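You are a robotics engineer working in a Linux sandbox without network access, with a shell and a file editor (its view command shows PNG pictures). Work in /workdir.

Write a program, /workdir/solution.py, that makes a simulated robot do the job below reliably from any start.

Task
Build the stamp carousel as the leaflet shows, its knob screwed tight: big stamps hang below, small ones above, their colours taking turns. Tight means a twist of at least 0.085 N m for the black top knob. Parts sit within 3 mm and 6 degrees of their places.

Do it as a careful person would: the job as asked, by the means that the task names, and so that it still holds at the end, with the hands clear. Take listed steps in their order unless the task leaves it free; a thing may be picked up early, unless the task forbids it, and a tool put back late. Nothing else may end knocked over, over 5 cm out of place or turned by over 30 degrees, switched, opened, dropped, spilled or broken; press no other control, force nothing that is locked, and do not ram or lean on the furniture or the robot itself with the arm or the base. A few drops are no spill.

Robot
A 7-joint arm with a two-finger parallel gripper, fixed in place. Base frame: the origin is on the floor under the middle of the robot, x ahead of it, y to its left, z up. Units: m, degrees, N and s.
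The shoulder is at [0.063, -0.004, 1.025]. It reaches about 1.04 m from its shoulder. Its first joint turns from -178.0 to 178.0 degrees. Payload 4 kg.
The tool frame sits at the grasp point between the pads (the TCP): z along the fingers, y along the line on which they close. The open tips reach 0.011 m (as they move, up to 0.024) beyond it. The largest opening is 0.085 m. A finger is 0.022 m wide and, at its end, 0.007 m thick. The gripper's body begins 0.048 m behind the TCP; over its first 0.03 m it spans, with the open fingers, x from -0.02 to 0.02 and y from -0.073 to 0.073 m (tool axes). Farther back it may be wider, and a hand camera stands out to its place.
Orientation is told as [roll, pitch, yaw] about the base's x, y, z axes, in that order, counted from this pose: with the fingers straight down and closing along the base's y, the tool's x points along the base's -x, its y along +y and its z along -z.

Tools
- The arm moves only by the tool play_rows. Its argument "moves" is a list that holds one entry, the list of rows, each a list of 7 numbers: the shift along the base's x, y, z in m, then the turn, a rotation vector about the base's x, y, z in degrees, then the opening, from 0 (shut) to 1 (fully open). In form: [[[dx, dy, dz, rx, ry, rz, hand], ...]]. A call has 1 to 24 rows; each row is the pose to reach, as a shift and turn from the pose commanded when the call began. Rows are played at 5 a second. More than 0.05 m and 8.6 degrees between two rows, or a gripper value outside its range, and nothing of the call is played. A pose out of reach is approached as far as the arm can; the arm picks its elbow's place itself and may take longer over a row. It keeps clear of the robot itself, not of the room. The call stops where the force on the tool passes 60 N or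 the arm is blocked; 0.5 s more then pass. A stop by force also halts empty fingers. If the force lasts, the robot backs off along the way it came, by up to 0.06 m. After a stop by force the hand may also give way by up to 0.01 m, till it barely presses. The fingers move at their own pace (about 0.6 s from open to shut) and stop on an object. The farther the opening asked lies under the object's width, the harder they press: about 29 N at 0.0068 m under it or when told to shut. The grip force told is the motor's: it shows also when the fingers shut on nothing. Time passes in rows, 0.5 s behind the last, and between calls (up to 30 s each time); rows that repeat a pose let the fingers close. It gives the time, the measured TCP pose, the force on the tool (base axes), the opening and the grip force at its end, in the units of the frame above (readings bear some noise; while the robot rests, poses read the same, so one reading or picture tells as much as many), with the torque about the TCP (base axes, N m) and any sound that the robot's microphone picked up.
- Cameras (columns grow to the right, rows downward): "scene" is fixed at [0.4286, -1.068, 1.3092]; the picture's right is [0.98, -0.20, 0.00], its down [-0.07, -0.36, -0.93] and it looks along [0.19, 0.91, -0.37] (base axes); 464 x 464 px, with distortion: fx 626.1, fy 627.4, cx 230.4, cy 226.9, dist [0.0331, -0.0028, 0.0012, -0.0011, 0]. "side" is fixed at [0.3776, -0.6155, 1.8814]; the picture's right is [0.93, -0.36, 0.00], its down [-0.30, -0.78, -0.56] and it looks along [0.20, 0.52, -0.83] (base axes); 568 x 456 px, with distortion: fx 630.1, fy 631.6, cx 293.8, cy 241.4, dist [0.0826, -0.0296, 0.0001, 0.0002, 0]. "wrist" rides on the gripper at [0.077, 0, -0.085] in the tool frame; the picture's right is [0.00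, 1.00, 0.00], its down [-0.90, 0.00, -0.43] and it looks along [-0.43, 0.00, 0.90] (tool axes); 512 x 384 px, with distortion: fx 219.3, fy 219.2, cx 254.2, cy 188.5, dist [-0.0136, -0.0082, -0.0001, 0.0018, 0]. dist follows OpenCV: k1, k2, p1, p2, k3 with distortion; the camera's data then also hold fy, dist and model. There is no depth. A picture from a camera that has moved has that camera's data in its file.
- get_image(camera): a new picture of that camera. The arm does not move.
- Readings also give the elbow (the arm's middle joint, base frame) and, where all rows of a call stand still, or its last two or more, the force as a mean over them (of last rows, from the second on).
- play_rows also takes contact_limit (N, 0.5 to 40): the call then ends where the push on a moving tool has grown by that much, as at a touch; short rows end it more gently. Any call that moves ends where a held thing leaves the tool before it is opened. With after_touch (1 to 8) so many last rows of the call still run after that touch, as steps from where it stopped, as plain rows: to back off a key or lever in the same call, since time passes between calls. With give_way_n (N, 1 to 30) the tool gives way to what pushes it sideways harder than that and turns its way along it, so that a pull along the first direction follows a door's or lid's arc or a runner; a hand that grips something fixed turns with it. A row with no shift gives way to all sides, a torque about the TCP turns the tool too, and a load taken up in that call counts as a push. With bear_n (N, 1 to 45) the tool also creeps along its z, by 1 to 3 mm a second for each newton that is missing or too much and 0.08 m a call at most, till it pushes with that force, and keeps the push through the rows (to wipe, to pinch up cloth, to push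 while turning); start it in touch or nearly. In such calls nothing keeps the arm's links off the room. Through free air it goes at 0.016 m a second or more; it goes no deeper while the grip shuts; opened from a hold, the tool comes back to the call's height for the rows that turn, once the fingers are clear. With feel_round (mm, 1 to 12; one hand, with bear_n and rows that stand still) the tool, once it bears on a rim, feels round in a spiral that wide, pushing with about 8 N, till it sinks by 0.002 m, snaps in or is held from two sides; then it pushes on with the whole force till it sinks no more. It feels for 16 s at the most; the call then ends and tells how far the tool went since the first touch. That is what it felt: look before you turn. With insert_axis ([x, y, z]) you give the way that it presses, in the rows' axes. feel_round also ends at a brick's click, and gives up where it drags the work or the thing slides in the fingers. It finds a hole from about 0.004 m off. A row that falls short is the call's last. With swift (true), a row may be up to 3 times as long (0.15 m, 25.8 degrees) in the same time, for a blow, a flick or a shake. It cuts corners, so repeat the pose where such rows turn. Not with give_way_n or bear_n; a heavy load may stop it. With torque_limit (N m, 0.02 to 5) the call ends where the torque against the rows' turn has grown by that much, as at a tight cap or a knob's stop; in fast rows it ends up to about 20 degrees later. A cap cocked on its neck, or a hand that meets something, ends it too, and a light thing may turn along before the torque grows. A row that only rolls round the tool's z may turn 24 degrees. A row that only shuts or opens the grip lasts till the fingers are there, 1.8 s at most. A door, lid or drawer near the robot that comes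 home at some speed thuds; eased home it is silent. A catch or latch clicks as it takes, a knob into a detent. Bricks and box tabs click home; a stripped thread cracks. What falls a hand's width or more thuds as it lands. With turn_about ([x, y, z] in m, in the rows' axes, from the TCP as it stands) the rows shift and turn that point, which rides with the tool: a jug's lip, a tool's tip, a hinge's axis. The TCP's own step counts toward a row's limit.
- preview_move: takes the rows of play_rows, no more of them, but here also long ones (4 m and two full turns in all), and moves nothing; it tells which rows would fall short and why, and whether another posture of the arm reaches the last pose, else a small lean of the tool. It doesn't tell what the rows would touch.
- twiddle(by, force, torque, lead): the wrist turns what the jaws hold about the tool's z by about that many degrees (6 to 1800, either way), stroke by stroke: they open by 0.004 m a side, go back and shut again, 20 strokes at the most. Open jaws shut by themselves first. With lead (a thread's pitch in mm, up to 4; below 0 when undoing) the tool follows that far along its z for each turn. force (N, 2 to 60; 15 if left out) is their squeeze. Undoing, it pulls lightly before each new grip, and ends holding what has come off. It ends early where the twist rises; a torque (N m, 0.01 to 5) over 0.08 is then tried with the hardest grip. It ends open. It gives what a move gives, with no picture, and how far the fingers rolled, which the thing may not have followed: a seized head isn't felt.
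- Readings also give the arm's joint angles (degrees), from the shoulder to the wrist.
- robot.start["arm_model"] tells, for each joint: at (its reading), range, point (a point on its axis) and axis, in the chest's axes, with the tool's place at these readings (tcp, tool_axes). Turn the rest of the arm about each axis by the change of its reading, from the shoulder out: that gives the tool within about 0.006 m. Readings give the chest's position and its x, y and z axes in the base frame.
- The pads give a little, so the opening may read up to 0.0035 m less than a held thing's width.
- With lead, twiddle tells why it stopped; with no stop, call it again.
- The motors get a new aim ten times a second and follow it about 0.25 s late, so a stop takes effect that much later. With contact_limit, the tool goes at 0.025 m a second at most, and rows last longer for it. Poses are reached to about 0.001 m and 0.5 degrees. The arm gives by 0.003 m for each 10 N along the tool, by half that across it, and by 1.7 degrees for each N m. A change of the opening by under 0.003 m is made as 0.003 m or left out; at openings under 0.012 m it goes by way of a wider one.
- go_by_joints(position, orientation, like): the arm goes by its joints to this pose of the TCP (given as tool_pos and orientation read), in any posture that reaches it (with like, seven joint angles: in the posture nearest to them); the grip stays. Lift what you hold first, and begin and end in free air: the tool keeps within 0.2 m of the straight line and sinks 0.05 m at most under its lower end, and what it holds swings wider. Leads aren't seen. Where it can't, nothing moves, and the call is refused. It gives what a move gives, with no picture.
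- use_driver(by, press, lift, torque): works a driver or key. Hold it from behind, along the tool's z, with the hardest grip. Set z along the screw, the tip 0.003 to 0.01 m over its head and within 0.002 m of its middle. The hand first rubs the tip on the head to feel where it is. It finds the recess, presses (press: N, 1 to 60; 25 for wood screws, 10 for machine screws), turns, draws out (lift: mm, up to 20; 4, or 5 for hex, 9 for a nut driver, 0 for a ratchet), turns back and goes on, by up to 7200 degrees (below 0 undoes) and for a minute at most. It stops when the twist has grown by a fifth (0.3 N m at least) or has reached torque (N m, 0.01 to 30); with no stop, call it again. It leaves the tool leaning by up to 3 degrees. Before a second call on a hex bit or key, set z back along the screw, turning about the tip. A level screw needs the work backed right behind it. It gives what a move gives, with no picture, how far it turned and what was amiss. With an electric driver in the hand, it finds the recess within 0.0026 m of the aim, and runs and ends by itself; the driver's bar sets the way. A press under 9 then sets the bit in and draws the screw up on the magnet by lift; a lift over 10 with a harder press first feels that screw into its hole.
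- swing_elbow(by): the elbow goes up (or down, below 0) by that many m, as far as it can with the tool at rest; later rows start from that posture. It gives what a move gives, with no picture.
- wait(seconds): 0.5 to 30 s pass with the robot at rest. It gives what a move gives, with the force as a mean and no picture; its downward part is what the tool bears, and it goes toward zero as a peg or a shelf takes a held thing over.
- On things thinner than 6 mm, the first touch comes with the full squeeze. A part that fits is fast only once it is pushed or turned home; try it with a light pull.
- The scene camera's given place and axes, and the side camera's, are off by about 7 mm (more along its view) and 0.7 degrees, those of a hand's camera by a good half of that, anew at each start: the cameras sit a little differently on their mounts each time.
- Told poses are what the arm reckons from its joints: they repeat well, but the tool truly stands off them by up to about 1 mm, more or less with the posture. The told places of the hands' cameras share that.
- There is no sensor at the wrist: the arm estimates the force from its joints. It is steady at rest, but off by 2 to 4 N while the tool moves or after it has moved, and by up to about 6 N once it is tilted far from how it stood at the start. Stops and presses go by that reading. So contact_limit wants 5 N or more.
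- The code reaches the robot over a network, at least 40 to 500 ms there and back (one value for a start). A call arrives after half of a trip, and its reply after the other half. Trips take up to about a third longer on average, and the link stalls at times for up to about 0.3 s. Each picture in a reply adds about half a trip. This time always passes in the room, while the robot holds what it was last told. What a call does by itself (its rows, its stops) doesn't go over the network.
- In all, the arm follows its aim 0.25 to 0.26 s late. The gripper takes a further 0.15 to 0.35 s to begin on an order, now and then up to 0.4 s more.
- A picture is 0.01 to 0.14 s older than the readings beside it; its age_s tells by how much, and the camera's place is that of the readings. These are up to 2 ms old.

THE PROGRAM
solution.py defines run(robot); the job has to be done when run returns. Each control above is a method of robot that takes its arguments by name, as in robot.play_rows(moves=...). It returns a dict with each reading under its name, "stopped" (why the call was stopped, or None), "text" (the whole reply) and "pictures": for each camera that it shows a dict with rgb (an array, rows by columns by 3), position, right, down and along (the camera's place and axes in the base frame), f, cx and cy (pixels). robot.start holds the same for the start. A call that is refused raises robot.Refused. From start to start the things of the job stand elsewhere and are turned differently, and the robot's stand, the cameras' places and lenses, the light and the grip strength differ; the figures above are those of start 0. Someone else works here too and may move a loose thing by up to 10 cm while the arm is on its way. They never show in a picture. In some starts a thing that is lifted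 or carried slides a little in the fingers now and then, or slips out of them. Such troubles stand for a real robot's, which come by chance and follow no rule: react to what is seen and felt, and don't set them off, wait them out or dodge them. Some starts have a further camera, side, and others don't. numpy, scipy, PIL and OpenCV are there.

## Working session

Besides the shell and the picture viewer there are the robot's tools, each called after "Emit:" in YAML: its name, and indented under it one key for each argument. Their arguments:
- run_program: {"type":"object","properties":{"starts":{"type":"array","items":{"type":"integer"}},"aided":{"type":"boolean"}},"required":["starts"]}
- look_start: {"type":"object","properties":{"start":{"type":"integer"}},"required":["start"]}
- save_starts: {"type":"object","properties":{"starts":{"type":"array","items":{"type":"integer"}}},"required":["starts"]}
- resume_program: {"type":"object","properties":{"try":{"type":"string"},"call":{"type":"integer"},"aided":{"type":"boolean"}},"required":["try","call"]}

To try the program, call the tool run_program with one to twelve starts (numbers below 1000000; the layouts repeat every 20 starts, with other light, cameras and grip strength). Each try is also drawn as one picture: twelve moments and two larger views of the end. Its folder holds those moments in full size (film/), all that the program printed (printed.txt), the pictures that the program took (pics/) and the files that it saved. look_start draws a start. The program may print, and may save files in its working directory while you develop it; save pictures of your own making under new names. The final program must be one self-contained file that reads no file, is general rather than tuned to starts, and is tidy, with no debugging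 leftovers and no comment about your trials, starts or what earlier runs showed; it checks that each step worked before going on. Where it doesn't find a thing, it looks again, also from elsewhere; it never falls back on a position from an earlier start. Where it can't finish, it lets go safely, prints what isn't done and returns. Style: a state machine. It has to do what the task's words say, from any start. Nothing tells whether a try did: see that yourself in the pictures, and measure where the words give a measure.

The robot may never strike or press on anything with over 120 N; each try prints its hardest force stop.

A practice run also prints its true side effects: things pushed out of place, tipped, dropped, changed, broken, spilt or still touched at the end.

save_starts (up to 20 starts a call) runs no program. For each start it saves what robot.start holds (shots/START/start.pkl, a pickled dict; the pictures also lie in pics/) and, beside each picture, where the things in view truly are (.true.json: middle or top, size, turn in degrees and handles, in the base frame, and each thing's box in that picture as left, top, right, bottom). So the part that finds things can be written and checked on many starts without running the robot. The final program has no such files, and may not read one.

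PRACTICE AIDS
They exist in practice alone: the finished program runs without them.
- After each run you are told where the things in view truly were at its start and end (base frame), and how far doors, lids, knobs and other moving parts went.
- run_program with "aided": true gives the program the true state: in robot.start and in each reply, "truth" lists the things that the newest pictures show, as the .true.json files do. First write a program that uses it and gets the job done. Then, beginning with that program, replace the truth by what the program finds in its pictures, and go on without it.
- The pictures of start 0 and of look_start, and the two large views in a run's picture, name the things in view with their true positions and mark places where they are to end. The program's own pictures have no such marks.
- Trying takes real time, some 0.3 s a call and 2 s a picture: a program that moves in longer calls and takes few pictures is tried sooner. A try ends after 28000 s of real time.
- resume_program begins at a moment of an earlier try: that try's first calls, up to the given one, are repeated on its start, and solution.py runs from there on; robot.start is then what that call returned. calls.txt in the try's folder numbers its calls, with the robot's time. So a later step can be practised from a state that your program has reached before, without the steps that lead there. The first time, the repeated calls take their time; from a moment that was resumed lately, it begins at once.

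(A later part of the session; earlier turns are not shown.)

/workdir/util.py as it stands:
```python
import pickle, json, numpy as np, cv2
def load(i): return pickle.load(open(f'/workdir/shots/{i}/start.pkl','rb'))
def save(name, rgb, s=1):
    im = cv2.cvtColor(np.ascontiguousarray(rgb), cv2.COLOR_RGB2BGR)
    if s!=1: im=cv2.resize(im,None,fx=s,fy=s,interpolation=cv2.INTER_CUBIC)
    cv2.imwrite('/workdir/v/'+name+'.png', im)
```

View /workdir/v/scene0.png

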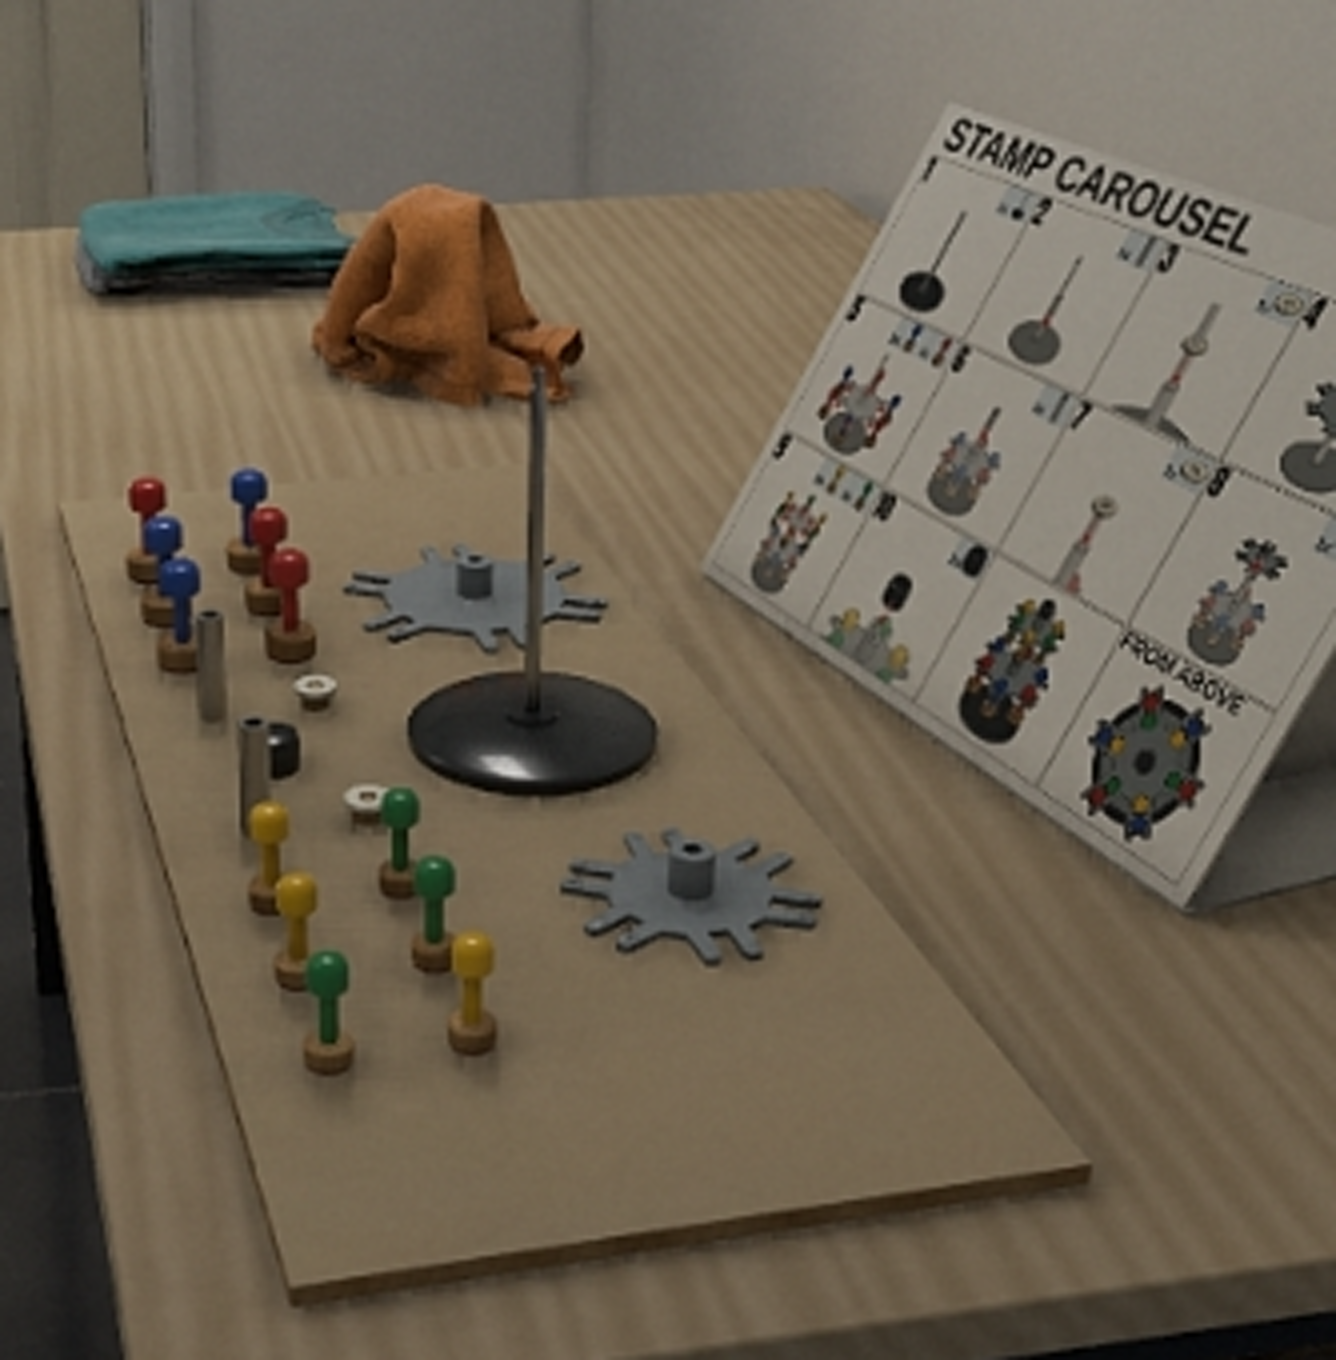

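View /workdir/v/side0.png

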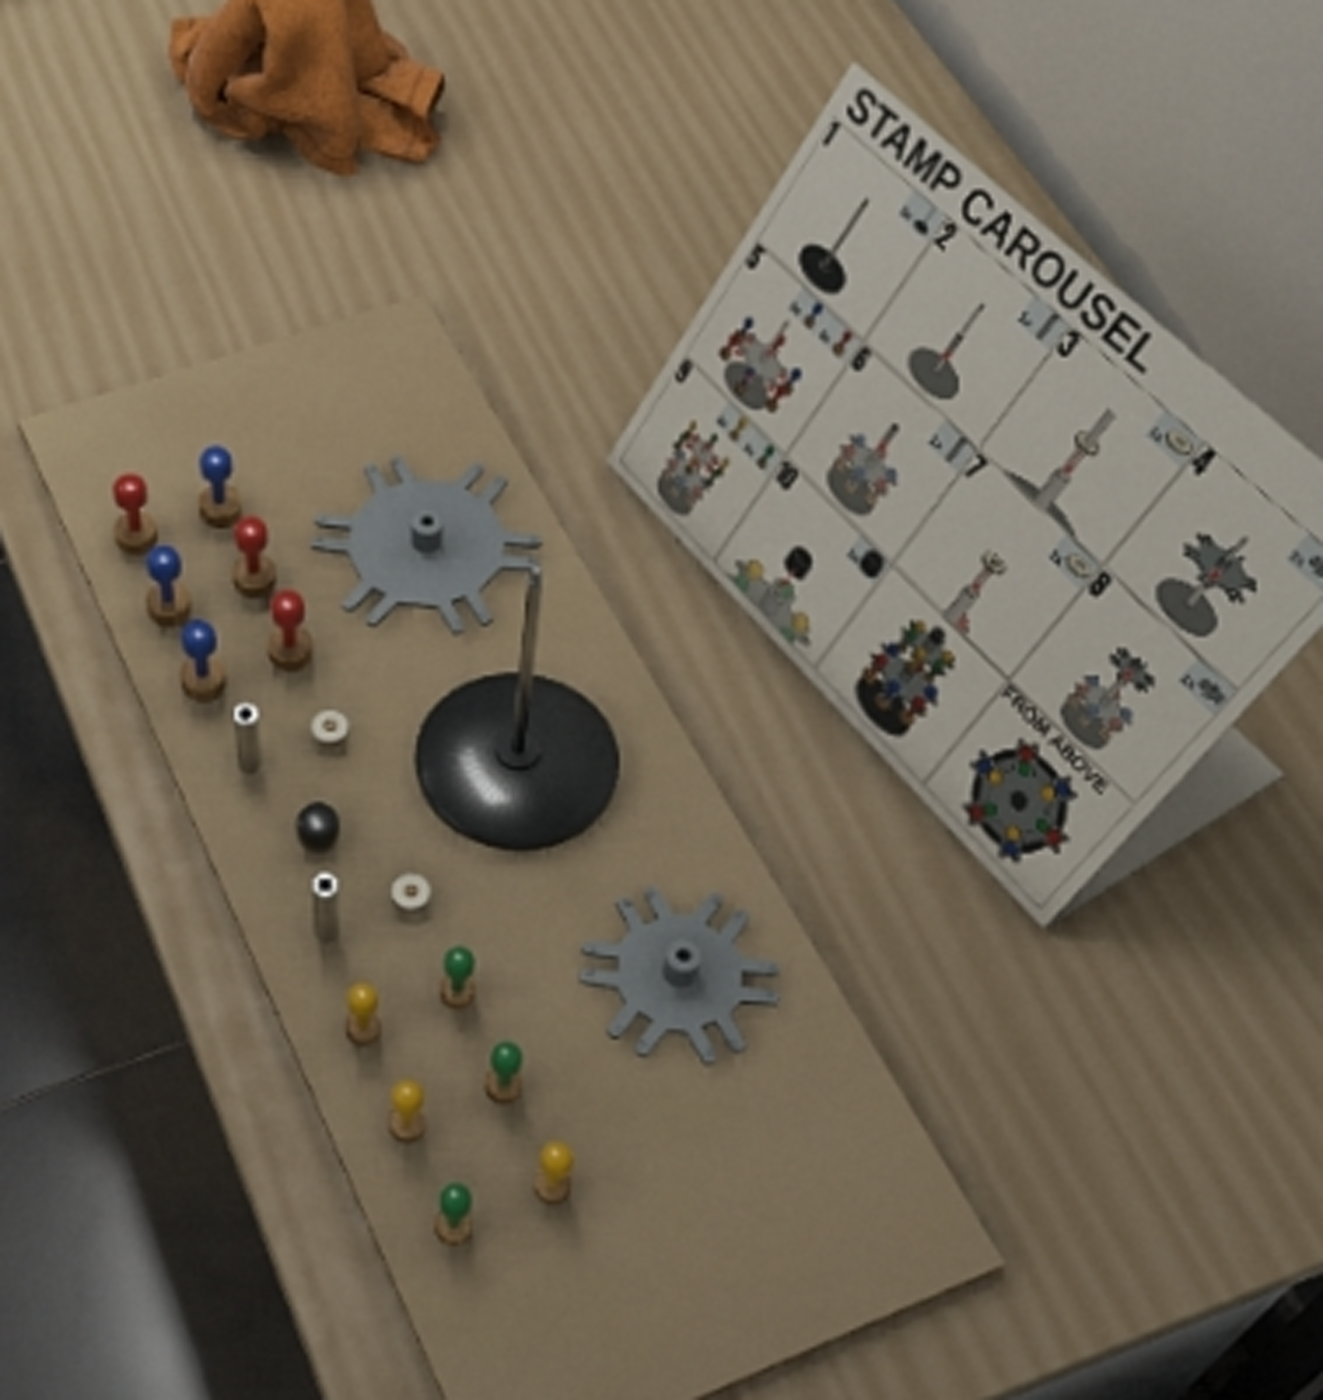

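View /workdir/v/allscene.png

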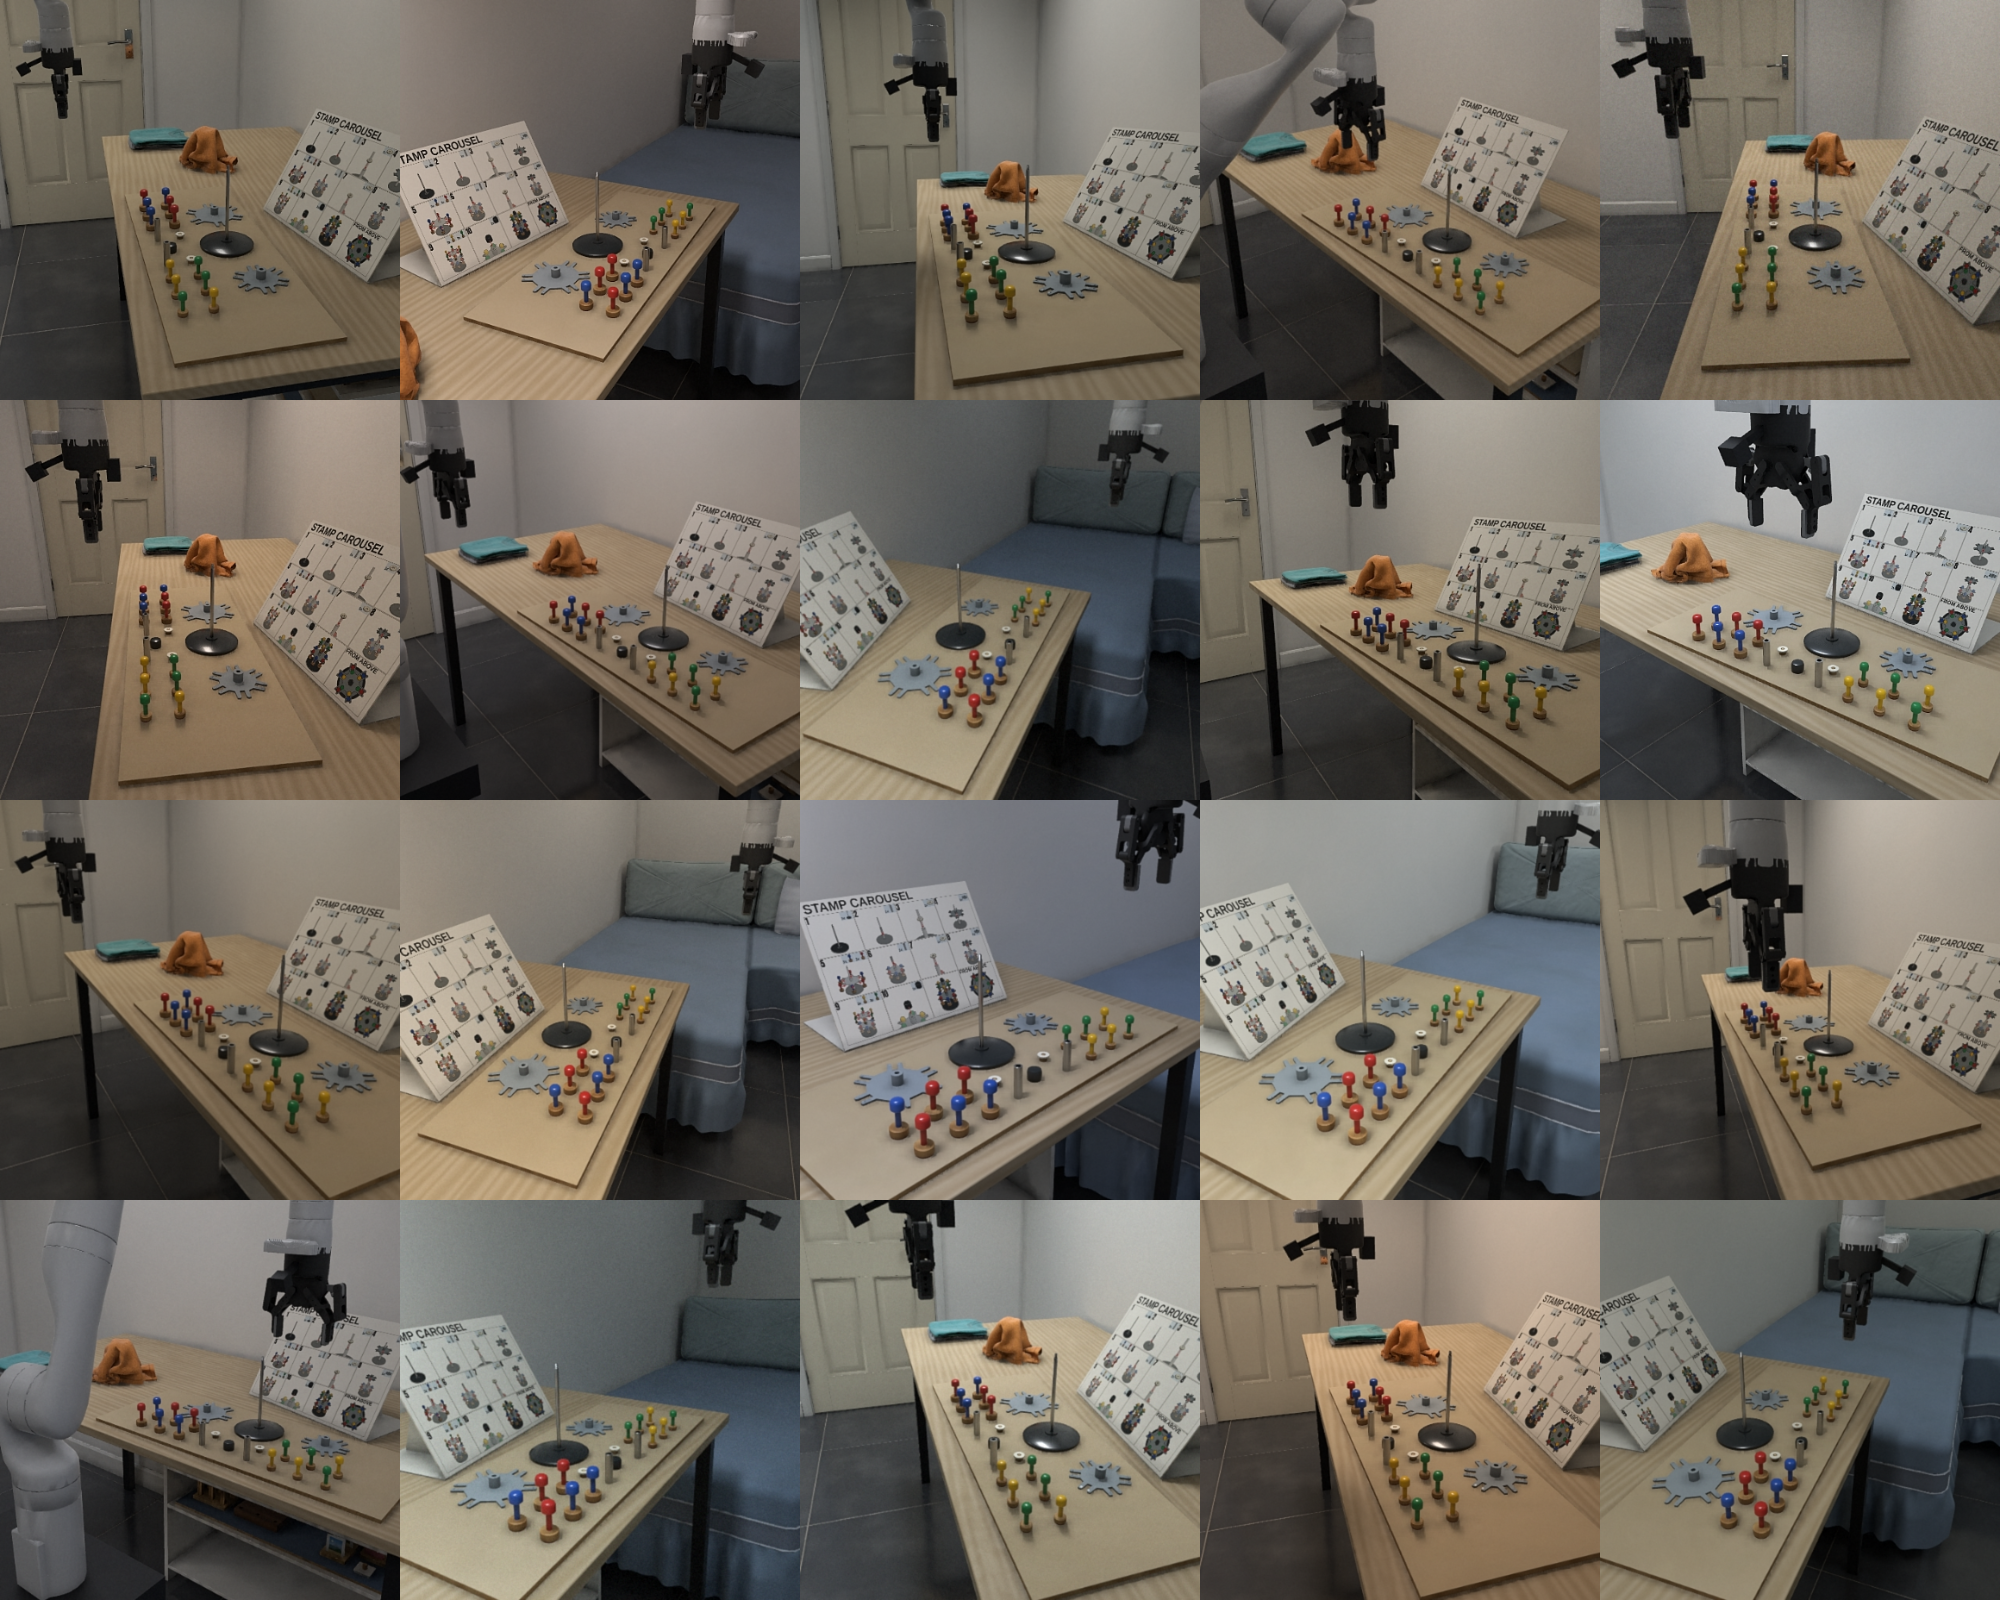

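```bash
cd /workdir; python3 -c "
from util import *
import glob
for i in range(20):
    T={}
    for f in glob.glob(f'shots/{i}/pics/*.true.json'):
        d=json.load(open(f))
        for t in d['things']:
            T[(t['name'],tuple(t['centre']))]=t
    if i in (0,1,7):
        for k,t in T.items(): print('   ',{a:b for a,b in t.items() if a!='box'})
    print(i,len(T),[(t['name'][:9],t['centre'],t['yaw'],t['size']) for k,t in T.items() if 'foot' in k[0] or 'wheel' in k[0]])
"; cat shots/0/pics/000_wrist.true.json | head -c 300
```

```text
    {'name': 'carousel foot', 'centre': [0.722, 0.023, 0.841], 'size': [0.122, 0.122, 0.193], 'yaw': -89.0, 'tilt': 0, 'foot_top_z': [0.744, 0.937]}
    {'name': 'steel sleeve', 'centre': [0.57, 0.081, 0.772], 'size': [0.013, 0.014, 0.056], 'yaw': -89.0, 'tilt': 0, 'foot_top_z': [0.744, 0.8]}
    {'name': 'white washer', 'centre': [0.623, 0.082, 0.754], 'size': [0.021, 0.022, 0.003], 'yaw': -89.0, 'tilt': 0, 'foot_top_z': [0.753, 0.756]}
    {'name': 'big stamp wheel', 'centre': [0.734, 0.198, 0.756], 'size': [0.149, 0.141, 0.024], 'yaw': -89.0, 'tilt': 0, 'foot_top_z': [0.744, 0.768]}
    {'name': 'big red stamp', 'centre': [0.622, 0.148, 0.773], 'size': [0.027, 0.027, 0.058], 'yaw': -89.0, 'tilt': 0, 'foot_top_z': [0.744, 0.802]}
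    {'name': 'big blue stamp', 'centre': [0.564, 0.147, 0.773], 'size': [0.027, 0.027, 0.058], 'yaw': -89.0, 'tilt': 0, 'foot_top_z': [0.744, 0.802]}
    {'name': 'big red stamp', 'centre': [0.62, 0.21, 0.773], 'size': [0.027, 0.027, 0.058], 'yaw': -89.0, 'tilt': 0, 'foot_top_z': [0.744, 0.802]}
    {'name': 'big blue stamp', 'centre': [0.562, 0.209, 0.773], 'size': [0.027, 0.027, 0.058], 'yaw': -89.0, 'tilt': 0, 'foot_top_z': [0.744, 0.802]}
    {'name': 'big red stamp', 'centre': [0.56, 0.271, 0.773], 'size': [0.027, 0.027, 0.058], 'yaw': -89.0, 'tilt': 0, 'foot_top_z': [0.744, 0.802]}
    {'name': 'big blue stamp', 'centre': [0.618, 0.272, 0.773], 'size': [0.027, 0.027, 0.058], 'yaw': -89.0, 'tilt': 0, 'foot_top_z': [0.744, 0.802]}
    {'name': 'steel sleeve', 'centre': [0.573, -0.043, 0.772], 'size': [0.013, 0.014, 0.056], 'yaw': -89.0, 'tilt': 0, 'foot_top_z': [0.744, 0.8]}
    {'name': 'white washer', 'centre': [0.626, -0.041, 0.754], 'size': [0.021, 0.022, 0.003], 'yaw': -89.0, 'tilt': 0, 'foot_top_z': [0.753, 0.756]}
    {'name': 'small stamp wheel', 'centre': [0.751, -0.141, 0.756], 'size': [0.113, 0.109, 0.024], 'yaw': -89.0, 'tilt': 0, 'foot_top_z': [0.744, 0.768]}
    {'name': 'small green stamp', 'centre': [0.628, -0.107, 0.768], 'size': [0.019, 0.019, 0.048], 'yaw': -89.0, 'tilt': 0, 'foot_top_z': [0.744, 0.792]}
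    {'name': 'small yellow stamp', 'centre': [0.57, -0.109, 0.768], 'size': [0.019, 0.019, 0.048], 'yaw': -89.0, 'tilt': 0, 'foot_top_z': [0.744, 0.792]}
    {'name': 'small green stamp', 'centre': [0.63, -0.169, 0.768], 'size': [0.019, 0.019, 0.048], 'yaw': -89.0, 'tilt': 0, 'foot_top_z': [0.744, 0.792]}
0 16 [('carousel ', [0.722, 0.023, 0.841], -89.0, [0.122, 0.122, 0.193]), ('big stamp', [0.734, 0.198, 0.756], -89.0, [0.149, 0.141, 0.024]), ('small sta', [0.751, -0.141, 0.756], -89.0, [0.113, 0.109, 0.024])]
    {'name': 'carousel foot', 'centre': [0.716, 0.049, 0.841], 'size': [0.122, 0.122, 0.193], 'yaw': -88.0, 'tilt': 0, 'foot_top_z': [0.744, 0.937]}
    {'name': 'steel sleeve', 'centre': [0.564, 0.106, 0.772], 'size': [0.013, 0.014, 0.056], 'yaw': -88.0, 'tilt': 0, 'foot_top_z': [0.744, 0.8]}
    {'name': 'white washer', 'centre': [0.617, 0.108, 0.754], 'size': [0.021, 0.022, 0.003], 'yaw': -88.0, 'tilt': 0, 'foot_top_z': [0.753, 0.756]}
    {'name': 'big stamp wheel', 'centre': [0.727, 0.224, 0.756], 'size': [0.149, 0.141, 0.024], 'yaw': -88.0, 'tilt': 0, 'foot_top_z': [0.744, 0.768]}
    {'name': 'big red stamp', 'centre': [0.615, 0.174, 0.773], 'size': [0.027, 0.027, 0.058], 'yaw': -88.0, 'tilt': 0, 'foot_top_z': [0.744, 0.802]}
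    {'name': 'big blue stamp', 'centre': [0.557, 0.172, 0.773], 'size': [0.027, 0.027, 0.058], 'yaw': -88.0, 'tilt': 0, 'foot_top_z': [0.744, 0.802]}
    {'name': 'big red stamp', 'centre': [0.613, 0.236, 0.773], 'size': [0.027, 0.027, 0.058], 'yaw': -88.0, 'tilt': 0, 'foot_top_z': [0.744, 0.802]}
    {'name': 'big blue stamp', 'centre': [0.555, 0.234, 0.773], 'size': [0.027, 0.027, 0.058], 'yaw': -88.0, 'tilt': 0, 'foot_top_z': [0.744, 0.802]}
    {'name': 'big red stamp', 'centre': [0.553, 0.296, 0.773], 'size': [0.027, 0.027, 0.058], 'yaw': -88.0, 'tilt': 0, 'foot_top_z': [0.744, 0.802]}
    {'name': 'big blue stamp', 'centre': [0.611, 0.298, 0.773], 'size': [0.027, 0.027, 0.058], 'yaw': -88.0, 'tilt': 0, 'foot_top_z': [0.744, 0.802]}
    {'name': 'steel sleeve', 'centre': [0.567, -0.018, 0.772], 'size': [0.013, 0.014, 0.056], 'yaw': -88.0, 'tilt': 0, 'foot_top_z': [0.744, 0.8]}
    {'name': 'white washer', 'centre': [0.62, -0.016, 0.754], 'size': [0.021, 0.022, 0.003], 'yaw': -88.0, 'tilt': 0, 'foot_top_z': [0.753, 0.756]}
    {'name': 'small stamp wheel', 'centre': [0.745, -0.115, 0.756], 'size': [0.113, 0.109, 0.024], 'yaw': -88.0, 'tilt': 0, 'foot_top_z': [0.744, 0.768]}
    {'name': 'small green stamp', 'centre': [0.622, -0.082, 0.768], 'size': [0.019, 0.019, 0.048], 'yaw': -88.0, 'tilt': 0, 'foot_top_z': [0.744, 0.792]}
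    {'name': 'small yellow stamp', 'centre': [0.564, -0.084, 0.768], 'size': [0.019, 0.019, 0.048], 'yaw': -88.0, 'tilt': 0, 'foot_top_z': [0.744, 0.792]}
    {'name': 'small green stamp', 'centre': [0.624, -0.144, 0.768], 'size': [0.019, 0.019, 0.048], 'yaw': -88.0, 'tilt': 0, 'foot_top_z': [0.744, 0.792]}
1 16 [('carousel ', [0.716, 0.049, 0.841], -88.0, [0.122, 0.122, 0.193]), ('big stamp', [0.727, 0.224, 0.756], -88.0, [0.149, 0.141, 0.024]), ('small sta', [0.745, -0.115, 0.756], -88.0, [0.113, 0.109, 0.024])]
2 16 [('carousel ', [0.714, 0.036, 0.841], -89.0, [0.122, 0.122, 0.193]), ('big stamp', [0.729, 0.211, 0.756], -89.0, [0.149, 0.141, 0.024]), ('small sta', [0.741, -0.128, 0.756], -89.0, [0.113, 0.109, 0.024])]
3 16 [('carousel ', [0.723, 0.013, 0.841], -88.0, [0.122, 0.122, 0.193]), ('big stamp', [0.733, 0.189, 0.756], -88.0, [0.149, 0.141, 0.024]), ('small sta', [0.754, -0.151, 0.756], -88.0, [0.113, 0.109, 0.024])]
4 16 [('carousel ', [0.719, 0.064, 0.841], -90.0, [0.122, 0.122, 0.193]), ('big stamp', [0.735, 0.239, 0.756], -90.0, [0.149, 0.141, 0.024]), ('small sta', [0.745, -0.101, 0.756], -90.0, [0.113, 0.109, 0.024])]
5 16 [('carousel ', [0.72, 0.052, 0.841], -91.0, [0.122, 0.122, 0.193]), ('big stamp', [0.739, 0.227, 0.756], -91.0, [0.149, 0.141, 0.024]), ('small sta', [0.742, -0.113, 0.756], -91.0, [0.113, 0.109, 0.024])]
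6 16 [('carousel ', [0.717, 0.032, 0.841], -88.0, [0.122, 0.122, 0.193]), ('big stamp', [0.729, 0.208, 0.756], -88.0, [0.149, 0.141, 0.024]), ('small sta', [0.747, -0.132, 0.756], -88.0, [0.113, 0.109, 0.024])]
    {'name': 'carousel foot', 'centre': [0.727, 0.021, 0.841], 'size': [0.122, 0.122, 0.193], 'yaw': -89.0, 'tilt': 0, 'foot_top_z': [0.744, 0.937]}
    {'name': 'steel sleeve', 'centre': [0.575, 0.079, 0.772], 'size': [0.013, 0.014, 0.056], 'yaw': -89.0, 'tilt': 0, 'foot_top_z': [0.744, 0.8]}
    {'name': 'white washer', 'centre': [0.628, 0.08, 0.754], 'size': [0.021, 0.022, 0.003], 'yaw': -89.0, 'tilt': 0, 'foot_top_z': [0.753, 0.756]}
    {'name': 'big stamp wheel', 'centre': [0.74, 0.196, 0.756], 'size': [0.149, 0.141, 0.024], 'yaw': -89.0, 'tilt': 0, 'foot_top_z': [0.744, 0.768]}
    {'name': 'big red stamp', 'centre': [0.627, 0.146, 0.773], 'size': [0.027, 0.027, 0.058], 'yaw': -89.0, 'tilt': 0, 'foot_top_z': [0.744, 0.802]}
    {'name': 'big blue stamp', 'centre': [0.569, 0.145, 0.773], 'size': [0.027, 0.027, 0.058], 'yaw': -89.0, 'tilt': 0, 'foot_top_z': [0.744, 0.802]}
    {'name': 'big red stamp', 'centre': [0.625, 0.208, 0.773], 'size': [0.027, 0.027, 0.058], 'yaw': -89.0, 'tilt': 0, 'foot_top_z': [0.744, 0.802]}
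    {'name': 'big blue stamp', 'centre': [0.567, 0.207, 0.773], 'size': [0.027, 0.027, 0.058], 'yaw': -89.0, 'tilt': 0, 'foot_top_z': [0.744, 0.802]}
    {'name': 'big red stamp', 'centre': [0.566, 0.269, 0.773], 'size': [0.027, 0.027, 0.058], 'yaw': -89.0, 'tilt': 0, 'foot_top_z': [0.744, 0.802]}
    {'name': 'big blue stamp', 'centre': [0.624, 0.27, 0.773], 'size': [0.027, 0.027, 0.058], 'yaw': -89.0, 'tilt': 0, 'foot_top_z': [0.744, 0.802]}
    {'name': 'steel sleeve', 'centre': [0.579, -0.045, 0.772], 'size': [0.013, 0.014, 0.056], 'yaw': -89.0, 'tilt': 0, 'foot_top_z': [0.744, 0.8]}
    {'name': 'white washer', 'centre': [0.632, -0.043, 0.754], 'size': [0.021, 0.022, 0.003], 'yaw': -89.0, 'tilt': 0, 'foot_top_z': [0.753, 0.756]}
    {'name': 'small stamp wheel', 'centre': [0.756, -0.143, 0.756], 'size': [0.113, 0.109, 0.024], 'yaw': -89.0, 'tilt': 0, 'foot_top_z': [0.744, 0.768]}
    {'name': 'small green stamp', 'centre': [0.633, -0.109, 0.768], 'size': [0.019, 0.019, 0.048], 'yaw': -89.0, 'tilt': 0, 'foot_top_z': [0.744, 0.792]}
    {'name': 'small yellow stamp', 'centre': [0.575, -0.111, 0.768], 'size': [0.019, 0.019, 0.048], 'yaw': -89.0, 'tilt': 0, 'foot_top_z': [0.744, 0.792]}
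    {'name': 'small green stamp', 'centre': [0.635, -0.171, 0.768], 'size': [0.019, 0.019, 0.048], 'yaw': -89.0, 'tilt': 0, 'foot_top_z': [0.744, 0.792]}
7 16 [('carousel ', [0.727, 0.021, 0.841], -89.0, [0.122, 0.122, 0.193]), ('big stamp', [0.74, 0.196, 0.756], -89.0, [0.149, 0.141, 0.024]), ('small sta', [0.756, -0.143, 0.756], -89.0, [0.113, 0.109, 0.024])]
8 16 [('carousel ', [0.71, 0.021, 0.841], -88.0, [0.122, 0.122, 0.193]), ('big stamp', [0.722, 0.196, 0.756], -88.0, [0.149, 0.141, 0.024]), ('small sta', [0.74, -0.143, 0.756], -88.0, [0.113, 0.109, 0.024])]
9 16 [('carousel ', [0.725, 0.057, 0.841], -87.0, [0.122, 0.122, 0.193]), ('big stamp', [0.732, 0.233, 0.756], -87.0, [0.149, 0.141, 0.024]), ('small sta', [0.758, -0.106, 0.756], -87.0, [0.113, 0.109, 0.024])]
10 16 [('carousel ', [0.72, 0.021, 0.841], -91.0, [0.122, 0.122, 0.193]), ('big stamp', [0.739, 0.195, 0.756], -91.0, [0.149, 0.141, 0.024]), ('small sta', [0.743, -0.145, 0.756], -91.0, [0.113, 0.109, 0.024])]
11 16 [('carousel ', [0.715, 0.05, 0.841], -90.0, [0.122, 0.122, 0.193]), ('big stamp', [0.732, 0.225, 0.756], -90.0, [0.149, 0.141, 0.024]), ('small sta', [0.74, -0.115, 0.756], -90.0, [0.113, 0.109, 0.024])]
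12 16 [('carousel ', [0.723, 0.042, 0.841], -89.0, [0.122, 0.122, 0.193]), ('big stamp', [0.737, 0.218, 0.756], -89.0, [0.149, 0.141, 0.024]), ('small sta', [0.751, -0.122, 0.756], -89.0, [0.113, 0.109, 0.024])]
13 16 [('carousel ', [0.728, 0.018, 0.841], -88.0, [0.122, 0.122, 0.193]), ('big stamp', [0.74, 0.193, 0.756], -88.0, [0.149, 0.141, 0.024]), ('small sta', [0.757, -0.146, 0.756], -88.0, [0.113, 0.109, 0.024])]
14 16 [('carousel ', [0.712, 0.061, 0.841], -88.0, [0.122, 0.122, 0.193]), ('big stamp', [0.724, 0.236, 0.756], -88.0, [0.149, 0.141, 0.024]), ('small sta', [0.742, -0.103, 0.756], -88.0, [0.113, 0.109, 0.024])]
15 16 [('carousel ', [0.715, 0.05, 0.841], -90.0, [0.122, 0.122, 0.193]), ('big stamp', [0.732, 0.225, 0.756], -90.0, [0.149, 0.141, 0.024]), ('small sta', [0.74, -0.115, 0.756], -90.0, [0.113, 0.109, 0.024])]
16 16 [('carousel ', [0.713, 0.062, 0.841], -89.0, [0.122, 0.122, 0.193]), ('big stamp', [0.727, 0.237, 0.756], -89.0, [0.149, 0.141, 0.024]), ('small sta', [0.74, -0.102, 0.756], -89.0, [0.113, 0.109, 0.024])]
17 16 [('carousel ', [0.725, 0.061, 0.841], -88.0, [0.122, 0.122, 0.193]), ('big stamp', [0.737, 0.237, 0.756], -88.0, [0.149, 0.141, 0.024]), ('small sta', [0.755, -0.103, 0.756], -88.0, [0.113, 0.109, 0.024])]
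18 16 [('carousel ', [0.725, 0.04, 0.841], -88.0, [0.122, 0.122, 0.193]), ('big stamp', [0.735, 0.215, 0.756], -88.0, [0.149, 0.141, 0.024]), ('small sta', [0.756, -0.124, 0.756], -88.0, [0.113, 0.109, 0.024])]
19 16 [('carousel ', [0.716, 0.024, 0.841], -89.0, [0.122, 0.122, 0.193]), ('big stamp', [0.731, 0.199, 0.756], -89.0, [0.149, 0.141, 0.024]), ('small sta', [0.742, -0.14, 0.756], -89.0, [0.113, 0.109, 0.024])]
{"time_s": 0.0, "things": [{"name": "carousel foot", "centre": [0.722, 0.023, 0.841], "size": [0.122, 0.122, 0.193], "yaw": -89.0, "tilt": 0, "foot_top_z": [0.744, 0.937], "box": [149, 281, 164, 306]}, {"name": "steel sleeve", "centre": [0.57, 0.081, 0.772], "size": [0.013, 0.014, 0.056], "yaw": -89
```

Emit:
look_start:
  start: 9

```text
time_s: 0.0
tool_pos: [0.4561, -0.0266, 1.0831]
orientation: [0.0, -0.1, 0.0]
force: [0.0, 0.0, 0.0]
torque: [0.0, 0.0, 0.0]
grip_width: 0.0853
finger_force: 0.1
joint angles: [51.5, 32.1, 93.1, 88.1, -32.1, 93.2, -139.9]
elbow: [0.212, 0.172, 1.3781]
chest position: [0.0001, -0.0002, 1.0249]
chest axes: [[1.0, 0.0, 0.0], [0.0, 1.0, 0.0], [0.0, 0.0, 1.0]]
pictures: runs/002_start9/pics/000_scene.png, runs/002_start9/pics/000_wrist.png, runs/002_start9/pics/000_side.png
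```

View /workdir/runs/002_start9/pics/000_scene.png

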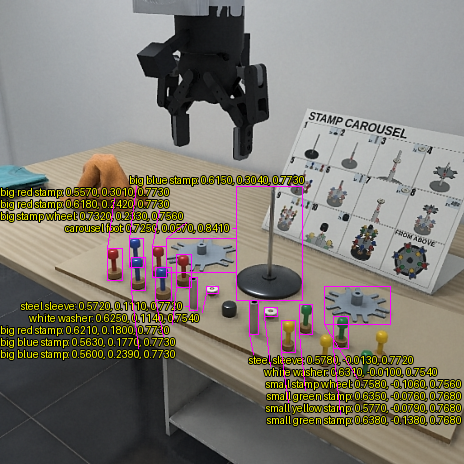

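```bash
cd /workdir; python3 -c "
from util import *
ims=[];w=[]
for i in range(20):
    s=load(i)
    ims.append(cv2.resize(s['pictures']['side']['rgb'],(400,321)))
    w.append(cv2.resize(s['pictures']['wrist']['rgb'],(400,300)))
    p=s['pictures']['wrist']; print(i,p['f'],p['fy'],p['cx'],p['cy'],p['dist'],p['position']-s['tool_pos'],p['along'],s['joint angles'])
save('allside', np.vstack([np.hstack(ims[r*5:r*5+5]) for r in range(4)]))
save('allwrist', np.vstack([np.hstack(w[r*5:r*5+5]) for r in range(4)]))
"
```

```text
0 219.3 219.2 254.2 188.5 [-0.0136 -0.0082 -0.0001  0.0018  0.    ] [-0.0765 -0.0008  0.0849] [ 0.4303  0.0019 -0.9027] [36.8, 18.3, -8.2, 89.8, 2.7, 72.1, 134.6]
1 219.3 219.2 254.2 188.5 [-0.0136 -0.0082 -0.0001  0.0018  0.    ] [-0.0771  0.0006  0.0847] [ 0.4294  0.0017 -0.9031] [-32.8, 24.6, -69.1, 81.9, 22.9, 88.9, 145.1]
2 219.3 219.2 254.2 188.5 [-0.0136 -0.0082 -0.0001  0.0018  0.    ] [-0.0772 -0.0007  0.0852] [ 4.298e-01  5.000e-04 -9.030e-01] [-12.6, 34.9, -50.0, 80.6, 26.8, 76.8, 141.7]
3 219.3 219.2 254.2 188.5 [-0.0136 -0.0082 -0.0001  0.0018  0.    ] [-0.0776  0.      0.085 ] [ 4.306e-01 -8.000e-04 -9.025e-01] [126.5, -41.8, 84.1, 92.2, 41.5, 92.3, 137.4]
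4 219.3 219.2 254.2 188.5 [-0.0136 -0.0082 -0.0001  0.0018  0.    ] [-0.0758  0.0004  0.0851] [ 0.4314 -0.0017 -0.9022] [122.7, -48.6, 79.3, 95.7, 47.7, 94.2, 135.9]
5 219.3 219.2 254.2 188.5 [-0.0136 -0.0082 -0.0001  0.0018  0.    ] [-0.0773 -0.0004  0.085 ] [ 0.4314  0.0023 -0.9022] [125.3, -47.6, 84.0, 88.7, 47.3, 95.1, 141.5]
6 219.3 219.2 254.2 188.5 [-0.0136 -0.0082 -0.0001  0.0018  0.    ] [-0.0778 -0.0005  0.085 ] [ 4.323e-01 -6.000e-04 -9.017e-01] [45.1, 9.9, -3.5, 93.8, 0.7, 76.3, 131.4]
7 219.3 219.2 254.2 188.5 [-0.0136 -0.0082 -0.0001  0.0018  0.    ] [-0.0762  0.0007  0.0853] [ 4.305e-01  1.000e-04 -9.026e-01] [-8.1, 18.4, 34.4, 83.7, -10.4, 81.2, -137.3]
8 219.3 219.2 254.2 188.5 [-0.0136 -0.0082 -0.0001  0.0018  0.    ] [-0.0763  0.0007  0.0852] [ 0.4308 -0.0021 -0.9025] [-45.9, 41.8, -94.4, 87.0, 41.9, 95.2, 134.5]
9 219.3 219.2 254.2 188.5 [-0.0136 -0.0082 -0.0001  0.0018  0.    ] [-0.0764  0.001   0.0848] [ 4.319e-01 -6.000e-04 -9.019e-01] [51.5, 32.1, 93.1, 88.1, -32.1, 93.2, -139.9]
10 219.3 219.2 254.2 188.5 [-0.0136 -0.0082 -0.0001  0.0018  0.    ] [-0.0764 -0.0004  0.0851] [ 0.4309  0.0014 -0.9024] [34.4, 17.0, -9.6, 94.2, 3.0, 69.0, 135.3]
11 219.3 219.2 254.2 188.5 [-0.0136 -0.0082 -0.0001  0.0018  0.    ] [-7.61e-02 -1.00e-04  8.52e-02] [ 4.303e-01 -5.000e-04 -9.027e-01] [-32.1, 10.5, 11.6, 98.0, -2.2, 71.8, -135.9]
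12 219.3 219.2 254.2 188.5 [-0.0136 -0.0082 -0.0001  0.0018  0.    ] [-0.0763 -0.0002  0.0853] [ 0.429   0.002  -0.9034] [7.6, 19.3, 29.9, 80.1, -9.6, 83.1, -158.0]
13 219.3 219.2 254.2 188.5 [-0.0136 -0.0082 -0.0001  0.0018  0.    ] [-0.0773  0.0005  0.0851] [ 0.4318 -0.0014 -0.902 ] [-17.0, 27.2, 28.6, 76.6, -12.9, 79.2, -134.7]
14 219.3 219.2 254.2 188.5 [-0.0136 -0.0082 -0.0001  0.0018  0.    ] [-0.0766 -0.0009  0.0852] [ 0.4294 -0.0029 -0.9031] [-12.8, 28.0, 28.7, 80.4, -13.4, 75.0, -138.0]
15 219.3 219.2 254.2 188.5 [-0.0136 -0.0082 -0.0001  0.0018  0.    ] [-0.0766 -0.0009  0.0851] [ 4.305e-01 -7.000e-04 -9.026e-01] [9.0, 24.3, 45.7, 79.0, -17.2, 83.8, -144.1]
16 219.3 219.2 254.2 188.5 [-0.0136 -0.0082 -0.0001  0.0018  0.    ] [-0.0771  0.0006  0.0849] [ 4.313e-01 -6.000e-04 -9.022e-01] [-1.5, 12.2, 17.7, 84.9, -3.7, 83.5, -160.8]
17 219.3 219.2 254.2 188.5 [-0.0136 -0.0082 -0.0001  0.0018  0.    ] [-0.0771  0.001   0.0851] [ 0.4327 -0.0026 -0.9015] [124.6, -41.1, 80.2, 85.6, 41.2, 99.7, 140.7]
18 219.3 219.2 254.2 188.5 [-0.0136 -0.0082 -0.0001  0.0018  0.    ] [-0.0778  0.0005  0.0852] [ 4.309e-01 -5.000e-04 -9.024e-01] [-32.6, 36.7, -67.3, 80.2, 33.6, 84.8, 146.7]
19 219.3 219.2 254.2 188.5 [-0.0136 -0.0082 -0.0001  0.0018  0.    ] [-0.0766  0.0009  0.0849] [ 4.308e-01  3.000e-04 -9.024e-01] [-40.4, 31.9, -60.0, 88.5, 28.1, 75.9, 157.2]
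```

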